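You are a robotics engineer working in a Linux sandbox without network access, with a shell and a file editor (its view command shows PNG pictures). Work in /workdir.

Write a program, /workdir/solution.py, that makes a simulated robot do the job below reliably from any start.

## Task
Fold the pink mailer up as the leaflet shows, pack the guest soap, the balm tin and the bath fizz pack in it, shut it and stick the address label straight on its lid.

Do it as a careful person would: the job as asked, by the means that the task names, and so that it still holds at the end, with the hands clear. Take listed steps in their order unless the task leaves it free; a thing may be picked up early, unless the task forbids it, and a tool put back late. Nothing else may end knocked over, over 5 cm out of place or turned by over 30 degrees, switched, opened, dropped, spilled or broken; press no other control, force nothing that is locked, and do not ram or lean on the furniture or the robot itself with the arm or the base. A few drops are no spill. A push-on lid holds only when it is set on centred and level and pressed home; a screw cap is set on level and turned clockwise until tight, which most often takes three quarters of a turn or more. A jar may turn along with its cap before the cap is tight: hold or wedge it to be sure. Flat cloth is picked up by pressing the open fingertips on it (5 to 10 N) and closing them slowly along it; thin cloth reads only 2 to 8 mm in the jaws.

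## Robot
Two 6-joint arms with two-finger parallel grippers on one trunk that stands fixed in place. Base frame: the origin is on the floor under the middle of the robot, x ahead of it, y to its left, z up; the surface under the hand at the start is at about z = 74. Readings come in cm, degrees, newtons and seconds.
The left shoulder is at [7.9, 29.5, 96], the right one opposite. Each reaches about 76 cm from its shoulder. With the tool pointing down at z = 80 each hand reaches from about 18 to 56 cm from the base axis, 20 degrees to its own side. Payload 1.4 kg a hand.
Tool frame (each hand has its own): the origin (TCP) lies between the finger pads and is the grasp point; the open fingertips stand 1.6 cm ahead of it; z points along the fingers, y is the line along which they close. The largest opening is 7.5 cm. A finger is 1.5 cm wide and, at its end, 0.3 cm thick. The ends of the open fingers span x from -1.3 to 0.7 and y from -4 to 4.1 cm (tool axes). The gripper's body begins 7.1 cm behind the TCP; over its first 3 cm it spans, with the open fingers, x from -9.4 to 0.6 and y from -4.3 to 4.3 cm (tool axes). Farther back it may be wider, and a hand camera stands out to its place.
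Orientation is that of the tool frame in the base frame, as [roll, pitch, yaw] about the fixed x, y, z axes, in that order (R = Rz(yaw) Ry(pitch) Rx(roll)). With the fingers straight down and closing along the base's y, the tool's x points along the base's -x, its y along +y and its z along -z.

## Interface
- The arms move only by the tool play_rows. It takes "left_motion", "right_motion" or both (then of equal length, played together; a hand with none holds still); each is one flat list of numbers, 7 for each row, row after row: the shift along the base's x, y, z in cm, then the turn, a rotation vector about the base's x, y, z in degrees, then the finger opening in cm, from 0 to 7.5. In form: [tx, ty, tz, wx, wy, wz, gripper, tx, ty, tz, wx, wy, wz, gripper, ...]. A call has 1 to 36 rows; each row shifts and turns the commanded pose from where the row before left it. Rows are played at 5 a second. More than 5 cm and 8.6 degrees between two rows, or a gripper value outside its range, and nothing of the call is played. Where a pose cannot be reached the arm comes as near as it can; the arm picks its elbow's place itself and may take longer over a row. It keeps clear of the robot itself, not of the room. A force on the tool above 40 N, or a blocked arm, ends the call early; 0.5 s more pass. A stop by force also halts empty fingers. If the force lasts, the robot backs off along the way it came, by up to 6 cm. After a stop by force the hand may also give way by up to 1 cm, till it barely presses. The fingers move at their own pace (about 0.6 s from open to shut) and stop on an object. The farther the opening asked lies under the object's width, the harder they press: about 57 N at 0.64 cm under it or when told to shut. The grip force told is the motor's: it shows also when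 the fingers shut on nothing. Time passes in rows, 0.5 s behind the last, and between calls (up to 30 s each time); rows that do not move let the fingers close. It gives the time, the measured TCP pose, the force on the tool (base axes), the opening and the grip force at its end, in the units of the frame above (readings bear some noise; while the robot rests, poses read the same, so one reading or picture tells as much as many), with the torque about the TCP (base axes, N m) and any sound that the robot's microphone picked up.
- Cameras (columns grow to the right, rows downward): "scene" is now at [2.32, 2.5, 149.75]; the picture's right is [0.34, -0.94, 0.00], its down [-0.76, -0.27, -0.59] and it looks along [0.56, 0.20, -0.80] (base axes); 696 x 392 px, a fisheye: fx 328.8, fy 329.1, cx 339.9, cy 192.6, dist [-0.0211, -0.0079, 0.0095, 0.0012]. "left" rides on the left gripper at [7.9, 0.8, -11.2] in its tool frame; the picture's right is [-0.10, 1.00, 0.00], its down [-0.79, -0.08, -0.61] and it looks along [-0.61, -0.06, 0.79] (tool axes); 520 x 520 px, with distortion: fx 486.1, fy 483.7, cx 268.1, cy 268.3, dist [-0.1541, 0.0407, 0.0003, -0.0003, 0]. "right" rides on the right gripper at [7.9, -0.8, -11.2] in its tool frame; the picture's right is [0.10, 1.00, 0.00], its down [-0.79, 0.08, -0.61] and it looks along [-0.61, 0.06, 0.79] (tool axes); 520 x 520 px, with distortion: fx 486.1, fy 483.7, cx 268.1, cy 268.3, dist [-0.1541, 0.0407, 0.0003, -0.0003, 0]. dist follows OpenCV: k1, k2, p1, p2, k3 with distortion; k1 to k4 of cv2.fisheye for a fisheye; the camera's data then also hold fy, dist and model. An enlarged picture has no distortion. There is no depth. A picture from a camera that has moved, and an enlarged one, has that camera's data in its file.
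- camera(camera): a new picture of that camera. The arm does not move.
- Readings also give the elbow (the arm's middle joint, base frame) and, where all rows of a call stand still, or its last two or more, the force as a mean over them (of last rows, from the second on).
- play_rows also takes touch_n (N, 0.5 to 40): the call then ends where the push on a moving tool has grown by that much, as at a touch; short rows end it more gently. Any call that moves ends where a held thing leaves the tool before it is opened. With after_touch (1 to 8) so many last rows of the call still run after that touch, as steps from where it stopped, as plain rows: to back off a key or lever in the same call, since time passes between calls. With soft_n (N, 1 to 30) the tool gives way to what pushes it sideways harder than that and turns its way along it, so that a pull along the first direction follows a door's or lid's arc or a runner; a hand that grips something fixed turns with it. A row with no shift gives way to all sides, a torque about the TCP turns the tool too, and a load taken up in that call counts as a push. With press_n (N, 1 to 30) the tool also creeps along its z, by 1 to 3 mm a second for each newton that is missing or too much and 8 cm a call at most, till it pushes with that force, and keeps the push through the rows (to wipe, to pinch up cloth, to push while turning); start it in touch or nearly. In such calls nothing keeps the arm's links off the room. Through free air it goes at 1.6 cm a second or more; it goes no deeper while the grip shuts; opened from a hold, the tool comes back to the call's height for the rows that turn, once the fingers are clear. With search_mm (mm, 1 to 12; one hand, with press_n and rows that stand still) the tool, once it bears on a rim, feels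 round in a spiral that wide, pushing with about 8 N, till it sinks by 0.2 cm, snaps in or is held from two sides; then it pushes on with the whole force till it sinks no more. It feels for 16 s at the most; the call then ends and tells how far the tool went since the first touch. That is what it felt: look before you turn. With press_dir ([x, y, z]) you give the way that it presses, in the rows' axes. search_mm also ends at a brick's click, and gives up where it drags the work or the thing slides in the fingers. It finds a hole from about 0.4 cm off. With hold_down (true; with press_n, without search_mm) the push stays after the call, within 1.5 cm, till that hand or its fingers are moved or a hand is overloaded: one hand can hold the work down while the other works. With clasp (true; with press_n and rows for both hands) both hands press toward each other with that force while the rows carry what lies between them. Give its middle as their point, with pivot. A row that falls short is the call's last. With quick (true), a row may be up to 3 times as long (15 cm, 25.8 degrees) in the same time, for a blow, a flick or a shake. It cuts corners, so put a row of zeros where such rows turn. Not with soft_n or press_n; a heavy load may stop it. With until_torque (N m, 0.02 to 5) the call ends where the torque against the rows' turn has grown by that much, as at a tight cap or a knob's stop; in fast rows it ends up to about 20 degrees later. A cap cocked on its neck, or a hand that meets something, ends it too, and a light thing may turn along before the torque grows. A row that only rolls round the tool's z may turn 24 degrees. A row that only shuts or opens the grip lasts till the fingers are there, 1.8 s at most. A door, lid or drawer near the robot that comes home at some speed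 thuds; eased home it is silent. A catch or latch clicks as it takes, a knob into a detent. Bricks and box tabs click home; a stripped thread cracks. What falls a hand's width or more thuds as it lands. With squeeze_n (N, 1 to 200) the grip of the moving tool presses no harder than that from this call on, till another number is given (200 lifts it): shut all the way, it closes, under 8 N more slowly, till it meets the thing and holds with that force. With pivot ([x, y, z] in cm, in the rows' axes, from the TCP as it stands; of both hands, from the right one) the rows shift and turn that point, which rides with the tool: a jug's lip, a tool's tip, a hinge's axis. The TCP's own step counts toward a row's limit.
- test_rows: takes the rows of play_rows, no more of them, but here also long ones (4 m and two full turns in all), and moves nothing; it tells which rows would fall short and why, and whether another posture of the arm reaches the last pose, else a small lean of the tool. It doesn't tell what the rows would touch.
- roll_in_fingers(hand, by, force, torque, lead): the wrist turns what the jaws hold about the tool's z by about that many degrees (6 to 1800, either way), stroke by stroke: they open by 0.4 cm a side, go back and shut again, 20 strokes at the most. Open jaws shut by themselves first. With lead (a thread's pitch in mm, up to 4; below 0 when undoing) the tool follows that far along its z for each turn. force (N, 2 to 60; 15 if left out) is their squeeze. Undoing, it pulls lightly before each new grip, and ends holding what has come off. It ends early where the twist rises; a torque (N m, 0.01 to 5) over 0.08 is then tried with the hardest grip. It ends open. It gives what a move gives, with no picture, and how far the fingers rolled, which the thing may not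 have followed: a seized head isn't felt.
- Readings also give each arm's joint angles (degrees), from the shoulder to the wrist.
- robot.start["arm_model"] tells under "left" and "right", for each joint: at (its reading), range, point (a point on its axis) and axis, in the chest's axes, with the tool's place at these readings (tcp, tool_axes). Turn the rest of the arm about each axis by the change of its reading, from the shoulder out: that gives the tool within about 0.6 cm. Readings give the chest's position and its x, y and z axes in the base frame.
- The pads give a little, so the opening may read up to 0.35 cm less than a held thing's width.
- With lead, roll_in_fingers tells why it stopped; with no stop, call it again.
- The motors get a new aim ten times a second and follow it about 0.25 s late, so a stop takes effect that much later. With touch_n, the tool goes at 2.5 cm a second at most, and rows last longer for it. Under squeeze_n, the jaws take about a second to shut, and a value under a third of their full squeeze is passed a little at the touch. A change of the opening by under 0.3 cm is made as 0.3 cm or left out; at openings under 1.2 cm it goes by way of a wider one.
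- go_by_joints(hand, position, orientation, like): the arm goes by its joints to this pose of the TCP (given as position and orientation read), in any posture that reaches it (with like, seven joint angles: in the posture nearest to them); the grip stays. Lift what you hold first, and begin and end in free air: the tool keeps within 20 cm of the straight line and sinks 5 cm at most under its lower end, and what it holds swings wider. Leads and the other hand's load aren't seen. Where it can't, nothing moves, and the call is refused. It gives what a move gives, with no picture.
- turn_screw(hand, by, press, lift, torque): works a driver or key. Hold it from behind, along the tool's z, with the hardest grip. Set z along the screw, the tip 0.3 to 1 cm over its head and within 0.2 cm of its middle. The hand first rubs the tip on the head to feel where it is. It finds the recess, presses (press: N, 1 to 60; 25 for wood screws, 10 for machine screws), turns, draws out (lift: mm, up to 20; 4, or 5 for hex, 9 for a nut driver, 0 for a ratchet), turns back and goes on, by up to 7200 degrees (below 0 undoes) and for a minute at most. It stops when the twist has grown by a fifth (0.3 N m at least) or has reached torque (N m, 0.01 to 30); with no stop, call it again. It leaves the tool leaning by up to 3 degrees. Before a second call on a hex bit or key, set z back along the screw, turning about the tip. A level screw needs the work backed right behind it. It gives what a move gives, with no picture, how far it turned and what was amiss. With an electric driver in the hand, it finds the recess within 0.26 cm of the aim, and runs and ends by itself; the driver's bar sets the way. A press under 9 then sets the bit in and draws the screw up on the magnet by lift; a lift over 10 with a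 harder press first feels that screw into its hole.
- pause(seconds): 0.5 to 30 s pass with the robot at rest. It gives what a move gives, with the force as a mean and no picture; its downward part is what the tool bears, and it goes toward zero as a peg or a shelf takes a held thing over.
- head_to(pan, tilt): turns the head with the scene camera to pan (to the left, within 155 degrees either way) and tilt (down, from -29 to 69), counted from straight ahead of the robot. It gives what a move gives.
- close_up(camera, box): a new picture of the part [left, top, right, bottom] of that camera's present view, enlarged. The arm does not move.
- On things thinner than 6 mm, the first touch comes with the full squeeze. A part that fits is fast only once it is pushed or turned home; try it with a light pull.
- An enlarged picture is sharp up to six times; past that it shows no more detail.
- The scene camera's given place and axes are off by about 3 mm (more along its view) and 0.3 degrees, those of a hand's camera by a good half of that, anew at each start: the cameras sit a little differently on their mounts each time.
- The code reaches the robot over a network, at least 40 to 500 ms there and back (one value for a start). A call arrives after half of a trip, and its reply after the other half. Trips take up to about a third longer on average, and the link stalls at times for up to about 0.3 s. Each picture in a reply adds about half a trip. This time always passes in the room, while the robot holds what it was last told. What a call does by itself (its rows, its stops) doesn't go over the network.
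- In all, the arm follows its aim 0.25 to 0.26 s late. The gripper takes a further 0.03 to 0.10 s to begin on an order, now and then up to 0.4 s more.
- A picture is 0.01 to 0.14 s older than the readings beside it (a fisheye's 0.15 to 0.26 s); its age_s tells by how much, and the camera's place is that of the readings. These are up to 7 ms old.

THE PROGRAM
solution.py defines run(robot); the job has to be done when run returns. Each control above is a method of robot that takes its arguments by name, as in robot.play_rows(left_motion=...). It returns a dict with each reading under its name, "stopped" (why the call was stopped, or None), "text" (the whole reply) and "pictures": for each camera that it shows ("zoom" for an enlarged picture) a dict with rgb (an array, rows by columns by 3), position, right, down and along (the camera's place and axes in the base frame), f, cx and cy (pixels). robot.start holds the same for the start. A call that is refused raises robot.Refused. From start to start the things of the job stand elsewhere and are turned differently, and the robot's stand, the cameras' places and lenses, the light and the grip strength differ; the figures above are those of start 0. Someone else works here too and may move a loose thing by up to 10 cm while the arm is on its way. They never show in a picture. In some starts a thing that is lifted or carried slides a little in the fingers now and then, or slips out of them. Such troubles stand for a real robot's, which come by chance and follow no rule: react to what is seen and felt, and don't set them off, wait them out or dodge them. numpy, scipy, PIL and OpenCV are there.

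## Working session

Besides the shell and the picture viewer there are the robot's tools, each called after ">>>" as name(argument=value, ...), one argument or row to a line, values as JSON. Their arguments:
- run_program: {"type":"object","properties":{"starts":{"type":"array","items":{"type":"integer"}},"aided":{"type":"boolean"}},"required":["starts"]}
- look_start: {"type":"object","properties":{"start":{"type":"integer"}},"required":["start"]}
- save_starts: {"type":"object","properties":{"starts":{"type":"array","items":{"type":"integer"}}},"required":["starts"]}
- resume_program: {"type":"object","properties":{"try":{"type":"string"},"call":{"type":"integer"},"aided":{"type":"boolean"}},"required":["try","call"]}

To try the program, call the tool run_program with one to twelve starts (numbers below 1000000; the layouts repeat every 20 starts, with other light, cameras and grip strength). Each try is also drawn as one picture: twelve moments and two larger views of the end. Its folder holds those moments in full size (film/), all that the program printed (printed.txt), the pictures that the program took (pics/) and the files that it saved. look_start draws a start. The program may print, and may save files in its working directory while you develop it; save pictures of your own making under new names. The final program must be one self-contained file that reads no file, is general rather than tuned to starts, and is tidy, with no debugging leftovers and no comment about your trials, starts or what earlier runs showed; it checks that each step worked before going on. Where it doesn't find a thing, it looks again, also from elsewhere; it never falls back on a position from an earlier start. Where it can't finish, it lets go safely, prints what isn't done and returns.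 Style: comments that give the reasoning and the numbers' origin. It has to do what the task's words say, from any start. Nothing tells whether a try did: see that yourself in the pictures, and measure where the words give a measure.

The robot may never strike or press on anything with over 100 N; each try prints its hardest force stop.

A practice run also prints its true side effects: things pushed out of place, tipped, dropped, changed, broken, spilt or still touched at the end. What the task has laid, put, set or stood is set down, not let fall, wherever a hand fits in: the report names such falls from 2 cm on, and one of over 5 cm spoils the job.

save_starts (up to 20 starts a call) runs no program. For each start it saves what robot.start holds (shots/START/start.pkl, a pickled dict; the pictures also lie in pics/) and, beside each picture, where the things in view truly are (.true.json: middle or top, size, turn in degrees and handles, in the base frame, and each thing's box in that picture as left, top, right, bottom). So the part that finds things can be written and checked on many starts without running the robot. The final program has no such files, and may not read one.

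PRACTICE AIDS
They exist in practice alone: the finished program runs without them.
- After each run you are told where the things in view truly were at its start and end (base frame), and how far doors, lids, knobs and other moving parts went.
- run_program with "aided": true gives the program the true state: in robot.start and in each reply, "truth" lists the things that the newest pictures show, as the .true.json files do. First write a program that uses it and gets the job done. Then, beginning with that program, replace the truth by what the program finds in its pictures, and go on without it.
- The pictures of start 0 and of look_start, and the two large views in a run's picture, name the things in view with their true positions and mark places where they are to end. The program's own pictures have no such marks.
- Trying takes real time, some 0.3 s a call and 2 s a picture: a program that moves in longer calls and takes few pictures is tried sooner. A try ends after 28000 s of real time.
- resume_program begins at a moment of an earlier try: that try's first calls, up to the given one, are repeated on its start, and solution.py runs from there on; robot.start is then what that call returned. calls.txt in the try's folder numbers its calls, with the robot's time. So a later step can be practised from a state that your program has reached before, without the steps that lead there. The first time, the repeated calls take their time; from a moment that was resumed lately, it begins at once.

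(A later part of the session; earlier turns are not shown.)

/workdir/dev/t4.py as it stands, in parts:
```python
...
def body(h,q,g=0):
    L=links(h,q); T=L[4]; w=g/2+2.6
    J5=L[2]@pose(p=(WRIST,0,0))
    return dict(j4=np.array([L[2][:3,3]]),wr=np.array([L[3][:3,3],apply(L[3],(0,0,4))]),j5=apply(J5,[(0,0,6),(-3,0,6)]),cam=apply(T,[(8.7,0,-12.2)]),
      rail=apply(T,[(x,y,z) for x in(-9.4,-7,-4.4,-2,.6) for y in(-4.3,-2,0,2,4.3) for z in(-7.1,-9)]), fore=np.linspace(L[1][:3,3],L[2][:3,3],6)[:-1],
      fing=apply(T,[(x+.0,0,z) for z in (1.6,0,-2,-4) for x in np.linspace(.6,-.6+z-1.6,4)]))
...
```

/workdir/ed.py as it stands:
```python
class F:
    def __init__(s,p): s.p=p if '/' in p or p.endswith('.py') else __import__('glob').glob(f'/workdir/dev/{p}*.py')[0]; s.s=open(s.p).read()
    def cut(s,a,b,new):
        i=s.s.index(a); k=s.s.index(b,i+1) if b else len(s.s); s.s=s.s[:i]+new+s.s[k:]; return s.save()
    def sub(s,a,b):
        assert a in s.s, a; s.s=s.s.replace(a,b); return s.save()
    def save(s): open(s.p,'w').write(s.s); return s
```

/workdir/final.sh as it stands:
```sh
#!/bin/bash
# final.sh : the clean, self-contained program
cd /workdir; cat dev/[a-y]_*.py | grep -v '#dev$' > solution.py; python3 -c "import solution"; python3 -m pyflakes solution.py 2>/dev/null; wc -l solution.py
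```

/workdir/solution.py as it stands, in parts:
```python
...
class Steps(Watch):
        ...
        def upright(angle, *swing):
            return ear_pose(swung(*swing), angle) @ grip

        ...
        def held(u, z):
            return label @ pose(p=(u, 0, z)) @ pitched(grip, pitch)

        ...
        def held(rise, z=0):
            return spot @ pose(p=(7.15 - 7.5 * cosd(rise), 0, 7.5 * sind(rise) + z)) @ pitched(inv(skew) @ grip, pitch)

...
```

```bash
cd /workdir; cat > /tmp/e1.py <<'EOF'
from ed import F
F('d_move').sub('''        self.table, self.scene_mount, self.elbow_room = 74.0, np.eye(4), 1.8
''','''        # The robot ends a move that takes an elbow, as it is modelled here, within about 1.8 cm of its body.
        self.table, self.scene_mount, self.elbow_room = 74.0, np.eye(4), 1.8
''')
F('e_').sub('''"""Swing the lid down with the tuck held in. Once''','''"""Fold the tuck, and swing the lid down with it held in. Once''').sub('''        def held(rise, z=0):
''','''        def held(rise, z=0):
            # The grip swings round the label's far end, 7.5 cm away. The label comes down 0.35 cm behind its aim, which is allowed for.
''').sub('''        if self.angles["lid"] > 13 or not 13''','''        # The fingertip on a well-bent tuck is 13 to 16 cm over the table, and the lid is still nearly upright.
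        if self.angles["lid"] > 13 or not 13''')
EOF
PYTHONPATH=. python3 /tmp/e1.py; ./final.sh; awk 'length>150' solution.py; grep -n "dev\b\|DEBUG\|dev_" solution.py; cat dev/d_watch.py
```

```text
2249 solution.py


# ---- Keeping track ---------------------------------------------------------------------------------------------------------------------------------

# After a try at shutting: untouched, with the tuck creased, sprung half open, shut.
LID_STATES = [{"lid": lid, "tuck": tuck} for lid, tuck in ((0, 0), (0, 68), (50, 75), (90, 89))]


class Watch(Rig):
    """Keeps track of the mailer (box, angles), of the things to handle (places) and of all that is in the way (things)."""

    def hiding(self):
        """The robot's bodies that may hide things from the head."""
        return [part for arm in self.arm.values() for part in arm.parts] + TRUNK[:1]

    def look(self, *loose, behind=()):
        """Find the mailer anew, with the angles of the loose panels, also where it is partly behind some bodies. Gives how far it is from where it
        was expected. A far jump has to be confirmed by a second picture; the third is a wide one."""
        expected, guesses = self.box, LID_STATES if "tuck" in loose else [{}]
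        if len(self.rolled) == 2 and self.angles["lid"] < 45 and "lid" not in loose:
            loose = "lid", *loose
        for radius in (21, 21, 40, 21):
            likeness = Likeness(self.zoom(apply(self.box, (4, 0, 3)), radius), self.wood["scene"], [*self.hiding(), *behind])
            fits = [likeness.fit(self.box, self.angles | guess, loose) for guess in guesses]
            before, (self.box, angles) = self.box, max(fits, key=lambda fit: likeness.score(*fit))
            if radius < 30 and apart(before, self.box) < 6 and likeness.share(self.box, angles) > 0.6:
                self.angles = angles
                return apart(expected, self.box)
        raise Failed("the mailer is not to be seen")

    def approach(self, hand, *path):
        """Bring a hand near the mailer. Unless the other one holds it, someone may have moved it meanwhile."""
        self.go(hand, TRAVEL, *path, rest=0)
        if self.arm[OTHER[hand]].goal[2, 3] > self.table + 20 and self.look() > 1.5:
            raise Failed("the mailer has been moved")

    def support(self, name, place):
        """The height of what a thing lies on at that place: feeder, board, table or the mailer's base."""
        if name == LABEL:
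            return self.table + 7.5
        if self.board is None or within(self.board, place, 11.5, 6):
            return self.table + 0.8
        return self.table + CARD * within(self.box, place, 5.6, 8.8)

    def note(self, name, place):
        self.places[name] = place
        self.things["feeder" if name == LABEL else name] = apply(place, FEEDER if name == LABEL else BODIES[name])
        return place

    def table_view(self):
        return self.zoom((55, 0, self.table), 58)

    def views(self):
        """Pictures of the whole table from several turns of the head. The enlarged ones are less apt to be overexposed."""
        for head in (0, 58), (25, 52), (-25, 52), (0, 67), (0, 58):
            yield self.overview(*head)
            yield self.table_view()

    def find(self, name):
        """Look for a thing where it was last, then all over the table, then with the head turned. After a fall the tin may show its bare bottom."""
        def guesses():
            if name in self.places:
                yield from product([self.places[name]], guises)
            height = self.table + (7.5 if name == LABEL else 0.8) + 0.7 * BODIES[name][:, 2].max()
            for view in self.views():
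                for guise in guises:
                    yield from product(candidates(view, self.wood["scene"], guise, height), [guise])

        guises = (TIN, UPTURNED) if name == TIN and name in self.places else (name,)
        for guess, guise in guesses():
            view = self.zoom(guess[:3, 3], 9)
            guess = level(*guess[:2, 3], self.support(name, guess), yaw_of(guess))
            place, share = match_thing(view, self.wood["scene"], guise, guess, (0, 60, 120), hiding=self.hiding())
            if share > {LABEL: 0.65, UPTURNED: 0.55}.get(guise, 0.35):
                self.guise[name] = guise
                return self.note(name, place)
        raise Failed(f"the {name} is not to be seen")

    def seen_at(self, camera, name, expected):
        """Where a camera sees a thing near its expected place, if it does. What the hand's own camera sees is free of the arm's errors."""
        wood, guise = self.wood[camera], self.guise[name]
        if camera == "scene":
            place, share = match_thing(self.zoom(expected[:3, 3], 9), wood, guise, expected, hiding=self.hiding())
        else:
            view = self.hand_view(camera)
            nearer = [apply(self.places[gift], BODIES[gift]) for gift in GIFTS
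                      if gift != name and 3 < (inv(view.T) @ self.places[gift])[2, 3] < (inv(view.T) @ expected)[2, 3] - 1]
            place, share = match_thing(view, wood, guise, expected, near=True, hiding=self.arm[camera].parts[:4] + nearer)
        if share > 0.35 and np.linalg.norm((place - expected)[:3, 3] / (3, 3, 1.2)) < 1:
            return pose(expected[:3, :3], place[:3, 3]) if name == TIN else place

    def confirm(self, camera, name, expected):
        place = self.seen_at(camera, name, expected)
        if place is None:
            raise Failed(f"the {name} is not where it should be")
        return place

    def label_skew(self, expected):
        """How the label sits in the fingers."""
        skew, share = match_held_label(self.zoom(expected[:3, 3], 9), expected, self.hiding())
        print('   confirm', self.ncall, 'held', between(np.eye(4), skew)[[0, 1, 5]].round(1), round(share, 2))  #dev
        if share > 0.6:
            return skew
        if self.seen_at("scene", LABEL, self.places[LABEL]) is not None:
            self.label_held = None
            raise Failed("the label has stayed on its feeder")
        return np.eye(4)

    def survey(self):
        """Find the gifts, their board, the label and the clutter."""
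        soap, fizz, tin, _ = (self.find(name)[:3, 3] for name in BODIES)
        # The gifts lie in a row along the board's middle.
        self.board = level(*np.median([soap, fizz, tin], axis=0)[:2], self.table, np.degrees(np.arctan2(*(soap - fizz)[1::-1])))
        self.things["board"] = apply(self.board, BOARD)
        self.find_clutter()

    def find_clutter(self):
        """Find, in strips of 4 cm, the near edge of whatever stands at the back of the table. Behind it a slope is fenced off that covers both a heap
        of cloth and the leaning leaflet."""
        x, y = np.meshgrid(np.arange(40, 85, 0.5), np.arange(-42, 58, 0.5), indexing="ij")
        self.things = {name: body for name, body in self.things.items() if not name.startswith("clutter")}
        view = self.table_view()
        masks = colours(view.rgb, self.wood["scene"])
        known, card = (cv2.dilate(shadow(view, bodies.values()), np.ones((17, 17))) for bodies in (self.things, panel_bodies(self.box, self.angles)))
        clutter = ((masks["cloth"] | (masks["pale"] > card)) > known).astype(np.uint8)
        clutter = cv2.morphologyEx(view.from_above(x, y, self.table, clutter), cv2.MORPH_OPEN, np.ones((3, 3)))
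        for k in range(0, x.shape[1], 8):
            if (rows := np.flatnonzero(clutter[:, k:k + 8].any(1))).size:
                self.things[f"clutter {k}"] = np.array([(x[rows[0], 0] + back, y[0, k] + left, self.table + up)
                                                        for back, up in ((0, 0), (0, 2), (3, 7), (16, 27), (20, 0)) for left in (0, 4)])
```

```bash
cd /workdir; cat dev/c_see.py
```

```text
# ---- Seeing ----------------------------------------------------------------------------------------------------------------------------------------


def tint(rgb):
    """The card lacks green, while the wood's green lies midway between its red and blue. Shade cancels out."""
    return (rgb[..., 0] + rgb[..., 2] - 2 * rgb[..., 1]) / (rgb.sum(-1) + 30)


def pinkness(rgb, wood):
    """0 on the wood and 1 on the card, whose tint is about 0.1 higher. The card is hardly brighter than the wood; where a camera overexposes
    both, the card's tint fades to nothing as its green nears 255."""
    card = np.minimum(tint(wood) + 0.1, (255 - np.minimum(rgb[..., 1], wood[1] + 10)) / 600)
    return (tint(rgb) - tint(wood)) / np.maximum(card - tint(wood), 0.035)


def flat_mask(scale, size, turn=0.0):
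    """The flat blank seen from above: rows run along x, columns along y, the base's middle in the centre."""
    mask = np.zeros((size, size), np.uint8)
    for panel in PANELS.values():
        pts = np.array(panel[3]) @ rot(Z, turn)[:2, :2].T
        cv2.fillPoly(mask, [np.round(16 * (pts[:, ::-1] * scale + size // 2)).astype(np.int32)], 1, shift=4)
    return mask


def flat_outline():
    """Points 3 mm apart on the blank's outline and their outward normals, without those in its narrow slits."""
    scale, size = 40, 2400
    mask = flat_mask(scale, size)
    c = max(cv2.findContours(mask, cv2.RETR_EXTERNAL, cv2.CHAIN_APPROX_NONE)[0], key=len)[:, 0, ::-1].astype(float)
    t = np.roll(c, -5, 0) - np.roll(c, 5, 0)
    n = (np.c_[t[:, 1], -t[:, 0]] / (np.linalg.norm(t, axis=1)[:, None] + 1e-9))[::12]
    c = c[::12]
    free = mask[tuple((c + 0.6 * scale * n).astype(int).T)] == 0
    return np.c_[(c[free] - size // 2) / scale, np.full(free.sum(), CARD)], np.c_[n[free], np.zeros(free.sum())]


OUTLINE, OUTWARD = flat_outline()


def nudge(x):
    """The pose of a shift x[:3] and a turn x[3:6]."""
    return pose(from_rotvec(x[3:6]), x[:3])


def level(x, y, z, yaw):
    """The pose of a thing that lies flat."""
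    return pose(rot(Z, yaw), (x, y, z))


def apart(A, B):
    """How far two places differ: cm of shift, with three degrees of turn counted as one."""
    return np.linalg.norm(between(A, B) / (1, 1, 1, 3, 3, 3))


def within(frame, place, length, width):
    """Whether a place lies within that length and width of a frame's origin."""
    return bool((abs(apply(inv(frame), place[:3, 3])[:2]) < (length, width)).all())


def yaw_of(T):
    return np.degrees(np.arctan2(T[1, 0], T[0, 0]))


def search_blank(view, table):
    """The flat blank's place anywhere on the table, or None: its shape has to be pink, and a 2 cm band around it must not be."""
    scale, size = 2, 121
    x, y = np.meshgrid(np.arange(-20, 100, 1 / scale), np.arange(-70, 70, 1 / scale), indexing="ij")
    rgb = cv2.GaussianBlur(view.from_above(x, y, table), (0, 0), 0.8)
    lit = rgb.mean(-1) > 90
    top = rgb[lit & (x > 20) & (x < 65) & (abs(y) < 45)]
    pink = pinkness(rgb, np.median(top[tint(top) < np.percentile(tint(top), 70)], axis=0))
    seen = ((pink > 0.5) & lit).astype(np.float32) - ((pink < 0.3) & lit)
    best = (-1,)
    for yaw in range(-180, 180, 3):
        mask = flat_mask(scale, size, yaw)
        template = 1.5 * mask.astype(np.float32) - 0.5 * cv2.dilate(mask, np.ones((9, 9))).astype(np.float32)
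        _, score, _, (col, row) = cv2.minMaxLoc(cv2.matchTemplate(seen, template, cv2.TM_CCORR))
        at = row + size // 2, col + size // 2
        best = max(best, (score / abs(template).sum(), x[at], y[at], table, yaw))
    search_blank.dev = best[0], seen, pink  #dev
    return level(*best[1:]) if best[0] > 0.35 else None


class Sighting:
    """The flat blank's outline matched in one picture; blank is its pose in the camera's frame. The edge is sought across the outline within ever
    shorter reaches (pixels): first as a change of colour, at last as the sharpest step. Dark areas are the robot."""

    def __init__(self, view, blank, reaches):
        self.view, self.blank = view, blank
        rgb = view.rgb
        pink = cv2.GaussianBlur(rgb[..., 0] + rgb[..., 2] - 2 * rgb[..., 1], (0, 0), 1.2)
        box = np.ones((9, 9))
        dark = (rgb.mean(-1) < 0.5 * np.percentile(rgb.mean(-1), 80)).astype(np.uint8)
        hidden = cv2.dilate(cv2.morphologyEx(dark, cv2.MORPH_OPEN, box), box).astype(np.float32)
        x = np.zeros(6)
        for reach in reaches:
            p, along, out = (view.pixels(apply(self.blank, OUTLINE + 0.05 * d)) for d in (0, np.cross(Z, OUTWARD), OUTWARD))
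            n = (along - p)[:, ::-1] * (-1, 1)
            n *= (np.sign(((out - p) * n).sum(1)) / (np.linalg.norm(n, axis=1) + 1e-9))[:, None]
            steps = np.linspace(-reach, reach, max(41, 2 * reach + 1))
            line = p[:, None] + steps[:, None] * n[:, None]
            if reach > 5:
                edge = -np.gradient(view.sample(line, pink), steps, axis=1)
            else:
                slope = np.gradient(view.sample(line), steps, axis=1)
                edge = np.linalg.norm(slope, axis=-1) * (slope[..., 2] < 0)
            clear = view.inside(line, 4) & (view.sample(line, hidden) < 0.1)
            edge *= clear
            k = edge.argmax(1)
            visible = clear[:, len(steps) // 2]
            ok = (edge.max(1) > 3) & view.inside(p) & (k > 0) & (k < len(steps) - 1)
            self.points, self.normals, self.found = OUTLINE[ok], n[ok], line[ok, k[ok]]
            fit = least_squares(lambda x: np.r_[self.misfit(blank @ nudge(x)), x / (2, 2, 2, 4, 4, 4)], x, loss="cauchy", f_scale=reach / 6)
            x, self.blank = fit.x, blank @ nudge(fit.x)
        hits = (abs(self.misfit(self.blank)) < 1.5).sum()
        self.good = hits > 70 and hits > 0.7 * visible.sum()
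        self.information = fit.jac.T @ fit.jac
        around = view.pixels(apply(self.blank, OUTLINE + 1.5 * OUTWARD))
        self.wood = np.median(view.sample(around[None])[0, ok], axis=0) if ok.any() else None

    def misfit(self, blank):
        return ((self.view.pixels(apply(blank, self.points)) - self.found) * self.normals).sum(1)


def cut_edges(name):
    """The sides of a panel that are no creases, as strips of the card's thickness, and the ways they face."""
    corners = np.array([(u, v, 0) for u, v in PANELS[name][3]], float)
    creases = [((*pivot, 0), axis) for other, (parent, pivot, axis, _) in PANELS.items() if parent and name in (other, parent)]
    strips, facing = [], []
    for a, b in zip(corners, np.roll(corners, -1, 0)):
        if not any(abs(np.cross(np.array([a, b]) - pivot, axis)).max() < 0.25 for pivot, axis in creases):
            out = unit(np.cross(b - a, Z))
            strips.append(np.array([a, b, b, a]) + np.outer((1, 1, -1, -1), CARD / 2 * Z))
            facing.append(out * np.sign(out @ (a - corners.mean(0))))
    return corners, np.reshape(strips, (-1, 4, 3)), np.reshape(facing, (-1, 3))


SHAPES = {name: cut_edges(name) for name in PANELS}


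def fill(image, px, value):
    cv2.fillPoly(image, [np.round(16 * np.clip(px, -1e4, 1e4)).astype(np.int32)], value, shift=4)


def shadow(view, bodies):
    """The pixels that convex bodies cover."""
    mask = np.zeros(view.rgb.shape[:2], np.uint8)
    for body in bodies:
        fill(mask, cv2.convexHull(view.project(body).astype(np.float32)), 1)
    return mask


def climb(score, x, steps, rounds=4):
    """The nearest summit of a score, sought along one number after the other with ever shorter steps."""
    x, best = np.array(x, float), score(x)
    for scale in 0.5 ** np.arange(rounds):
        before = -np.inf
        while best > before:
            before = best
            for step in scale * np.r_[np.diag(steps), -np.diag(steps)]:
                while (trial := score(x + step)) > best:
                    x, best = x + step, trial
    return x, best


class Likeness:
    """How well a drawing of the mailer matches a picture. Its faces are pink; its cut edges show the flutes as a fine, hard pattern."""

    def __init__(self, view, wood, hiding):
        self.view = view.halved()
        grey, square = np.log(cv2.GaussianBlur(view.rgb[..., 1], (0, 0), 0.7) + 15), np.ones((7, 7))
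        rough = cv2.morphologyEx(grey, cv2.MORPH_CLOSE, square) - cv2.morphologyEx(grey, cv2.MORPH_OPEN, square)
        free = 1 - cv2.dilate(shadow(self.view, hiding), square)
        pink = np.clip((pinkness(self.view.rgb, wood) - 0.5) / 0.3, -1, 1).astype(np.float32)
        closed = cv2.morphologyEx(pink, cv2.MORPH_CLOSE, square[:5, :5])
        self.face = pink * free
        self.edge = cv2.GaussianBlur(np.clip(halved(rough) / 0.2 - 0.4, 0, 3) + closed - pink - 1, (0, 0), 0.7) * free

    def drawing(self, box, angles):
        """1 on faces and 2 on cut edges; the higher panels cover the lower."""
        image = np.zeros(self.face.shape, np.uint8)
        poses, seen = panel_poses(angles), inv(self.view.T) @ box
        for name in sorted(PANELS, key=lambda name: apply(poses[name], SHAPES[name][0])[:, 2].mean()):
            (corners, strips, facing), T = SHAPES[name], seen @ poses[name]
            fill(image, self.view.pixels(apply(T, corners)), 1)
            for strip in self.view.pixels(apply(T, strips[facing @ unit(inv(T)[:3, 3]) > 0.55])):
                fill(image, strip, 2)
        return image

    def score(self, box, angles):
        image = self.drawing(box, angles)
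        return self.face[image == 1].sum() + self.edge[image == 2].sum()

    def share(self, box, angles):
        """The share of the drawn faces that is pink in the picture."""
        seen = self.face[self.drawing(box, angles) == 1]
        return (seen > 0).sum() / max(1, np.count_nonzero(seen))

    def placed(self, box, angles):
        """The best match anywhere in the picture; one that lies far from the expected place must be clearly better."""
        found = [box]
        for turn in range(-40, 41, 8):
            turned = box @ pose(rot(Z, turn))
            overlap = cv2.matchTemplate(np.pad(self.face, 90), (self.drawing(turned, angles) > 0).astype(np.float32), cv2.TM_CCORR)
            turned[:3, 3] = self.view.on_level(self.view.project(box[:3, 3]) + cv2.minMaxLoc(overlap)[3] - 90, box[2, 3])
            found.append(turned)
        return max(found, key=lambda place: self.score(place, angles) - 150 * min(8, apart(place, box)))

    def fit(self, box, angles, loose):
        """The mailer's place and the angles of the loose panels."""
        def state(x):
            return box @ level(x[0], x[1], 0, x[2]), angles | dict(zip(loose, x[3:] + coupling * x[0]))

        def score(x):
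            return self.score(*state(x)) - 0.5 * abs(x[3:] - expected).sum()

        # The upright lid (16 cm with its tuck) leans by 3.6 degrees against each cm of shift, so that its top edge keeps its match.
        expected, coupling = np.array([angles[name] for name in loose]), np.array([3.6 * (name == "lid") for name in loose])
        box, x = self.placed(box, angles), np.r_[0., 0, 0, expected]
        for _ in range(2):
            for k, name in enumerate(loose, 3):
                x = max([x] + [np.r_[x[:k], angle, x[k + 1:]] for angle in range(-60 * ("front ear" in name), 121, 2)], key=score)
            x, _ = climb(score, x, [0.4, 0.4, 2] + [4] * len(loose))
        return state(x)


LABEL, TIN, UPTURNED = "address label", "balm tin", "upturned tin"
# Length, width (across which they are gripped) and height, measured in enlarged pictures. Only the tin's lid is yellow.
GIFTS = {"guest soap": (4.0, 6.2, 2.2), "bath fizz pack": (7.8, 3.8, 2.4), TIN: (4.7, 4.7, 2.1)}
BODIES = {name: block((-a / 2, a / 2), (-b / 2, b / 2), (0, c)) for name, (a, b, c) in (GIFTS | {LABEL: (9, 6, 0)}).items()}
BODIES[TIN] = drum((0, 0, 0), (0, 0, 2.1), 2.35, 24)
COLOURED = BODIES | {TIN: drum((0, 0, 1.2), (0, 0, 2.1), 2.35, 24), UPTURNED: BODIES[TIN]}
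GLOSSY = {TIN: COLOURED[TIN][24:], UPTURNED: drum((0, 0, 0.9), (0, 0, 2.1), 2.35, 24)}
# In the label's frame: the label's first 2.7 cm jut out over the feeder's edge.
FEEDER = block((-1.8, 9.7), (-6, 6), (-7.5, 0))
BOARD = block((-11.5, 11.5), (-6, 6), (0, 0.8))


def colours(rgb, wood):
    """Masks of the colours that matter. Red and blue are taken against green, and all against the table's wood, which cancels the light's cast.
    Where a camera overexposes, they are washed out by up to a third, which the gain makes up for."""
    rgb = cv2.GaussianBlur(rgb, (0, 0), 1)
    ratio, gain = np.log((rgb + 8) / (wood + 8)), np.interp(np.minimum(rgb.max(-1), wood[1]), (220, 255), (1, 1.5))
    red, blue, light = gain * (ratio[..., 0] - ratio[..., 1]), gain * (ratio[..., 2] - ratio[..., 1]), ratio.mean(-1)
    grey = (blue - red > 0.11) & (blue > 0.04) & (blue < 0.33) & (abs(red + 0.09) < 0.11)
    paper = light > np.maximum(-0.25, cv2.dilate(light, np.ones((len(light) // 4,) * 2)) - 0.3)
    yellow = (blue < -0.27) & (red < 0.2)
    return {"guest soap": (blue > 0.29) & (red > 0.03),
            "bath fizz pack": (red < -0.25) & (blue < 0.25) & (light > -1.6),
            TIN: yellow,
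            UPTURNED: yellow | grey & (blue - red > 0.15),
            LABEL: grey & paper,
            "dark": (blue > 0) & (light < -0.4) | grey & ~paper,
            "pale": grey & (light > -0.6),
            "cloth": (blue < -0.25) & (light > -0.6) | (blue > 0.33) & (red < 0)}


def candidates(view, wood, name, z):
    """Middles of the patches, seen from above at height z, that have a thing's colour and about its size; the likeliest first."""
    x, y = np.meshgrid(np.arange(15, 75, 0.25), np.arange(-65, 65, 0.25), indexing="ij")
    masks = colours(view.from_above(x, y, z), wood)
    mask = masks[name].astype(np.uint8)
    mask = cv2.morphologyEx(cv2.morphologyEx(mask, cv2.MORPH_OPEN, np.ones((3, 3))), cv2.MORPH_CLOSE, np.ones((15, 15)))
    _, _, stats, middles = cv2.connectedComponentsWithStats(mask)
    misfit = abs(np.log(stats[:, cv2.CC_STAT_AREA] / 16 / np.ptp(COLOURED[name][:, :2], axis=0).prod()))
    if name == LABEL:
        misfit += 1 - 3 * cv2.blur(masks["dark"].astype(np.float32), (60, 60))[tuple(middles[:, ::-1].astype(int).T)].clip(0, 0.4)
    return [level(15 + middles[k, 1] / 4, -65 + middles[k, 0] / 4, z, 0) for k in np.argsort(misfit)[:6] if misfit[k] < 1.1]


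def match_thing(view, wood, name, guess, turns=(0,), near=False, hiding=()):
    """The place near guess where a thing's outline covers most of its colour, and that colour's share in it, less what spills over.
    White is part of the wrappers, so it counts a little for them. Only a near camera can also tell the distance."""
    masks, free = colours(view.rgb, wood), shadow(view, hiding) == 0
    worth = np.select([masks[name], masks[LABEL]], [1, 0.3], -1).astype(np.float32)
    worth = cv2.morphologyEx(worth, cv2.MORPH_CLOSE, np.ones((9, 9))) * free
    body, ray = COLOURED[name], unit((guess - view.T)[:3, 3])
    across = unit(np.cross(ray, Z))
    axes = np.c_[across, np.cross(across, ray), ray] if near else guess[:3, :3] * (1, 1, 0)

    def place(x):
        return pose(p=axes @ x[:3]) @ guess @ pose(rot(Z, x[3]))

    def cover(body, x):
        return shadow(view, [apply(place(x), body)]) > 0

    def matt(x):
        """From near by, the tin's top mirrors the lamp or the dark hand: where it has no colour, it is left out."""
        return cover(body, x) > (cover(GLOSSY[name], x) & ~masks[name] if name in GLOSSY and near else False)

    def score(x):
        return worth[matt(x)].sum() - 30 * abs(x[:2]).sum() - 700 * x[2] ** 2

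    x = max((climb(score, np.r_[0., 0, 0, turn], (0.5, 0.5, 0.5, 8), 5) for turn in turns), key=lambda found: found[1])[0]
    if name == LABEL and len(turns) > 1:
        x = max(x, x + (0, 0, 0, 180), key=lambda x: masks["dark"][cover(FEEDER, x)].sum())
    spill = masks[name][cover(body * (1.4, 1.4, 1), x) > cover(body, x)].sum()
    return place(x), (masks[name][matt(x) & free].sum() - 1.5 * spill) / ((matt(x) & free).sum() + 100)


def match_held_label(view, flat, hiding):
    """How a held label is shifted and turned from its place if it were flat, and the share of its rim that is seen. It may hang before the pale
    leaflet, so it is told by being whiter just inside its rim than just outside. It droops by about 5 degrees."""
    square = np.ones((15, 15))
    white = cv2.GaussianBlur(cv2.morphologyEx(np.log(view.rgb.min(-1) + 8), cv2.MORPH_CLOSE, square), (0, 0), 1.5)
    free = 1 - cv2.dilate(shadow(view, hiding), square).astype(np.float32)
    out = np.repeat([X, Y, -X, -Y], 20, axis=0)
    rim = (out + np.cross(Z, out) * np.tile(np.linspace(-0.9, 0.9, 20), 4)[:, None]) * BODIES[LABEL].max(0)

    def contrast(x):
        place = flat @ about((-1.5, 0, 0), Y, 5 + x[3]) @ level(x[0], x[1], 0, x[2])
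        px = view.project(apply(place, [rim + far * out for far in (-0.1, -0.35, 0.1, 0.35)]))
        inside, outside = np.split(view.sample(px, white), 2)
        return (np.clip((inside - outside) / 0.15, 0, 1) * view.sample(px, free).min(0)).mean()

    def score(x):
        return contrast(x) - abs(x) @ (0.012, 0.012, 0, 0.002)

    starts = product(np.linspace(-1.8, 1.8, 7), np.linspace(-2, 2, 9), (-12, 0, 12), [0])
    x = max((climb(score, np.array(start), (0.3, 0.3, 3, 3)) for start in starts), key=lambda found: found[1])[0]
    return level(x[0], x[1], 0, x[2]), contrast(x)
```

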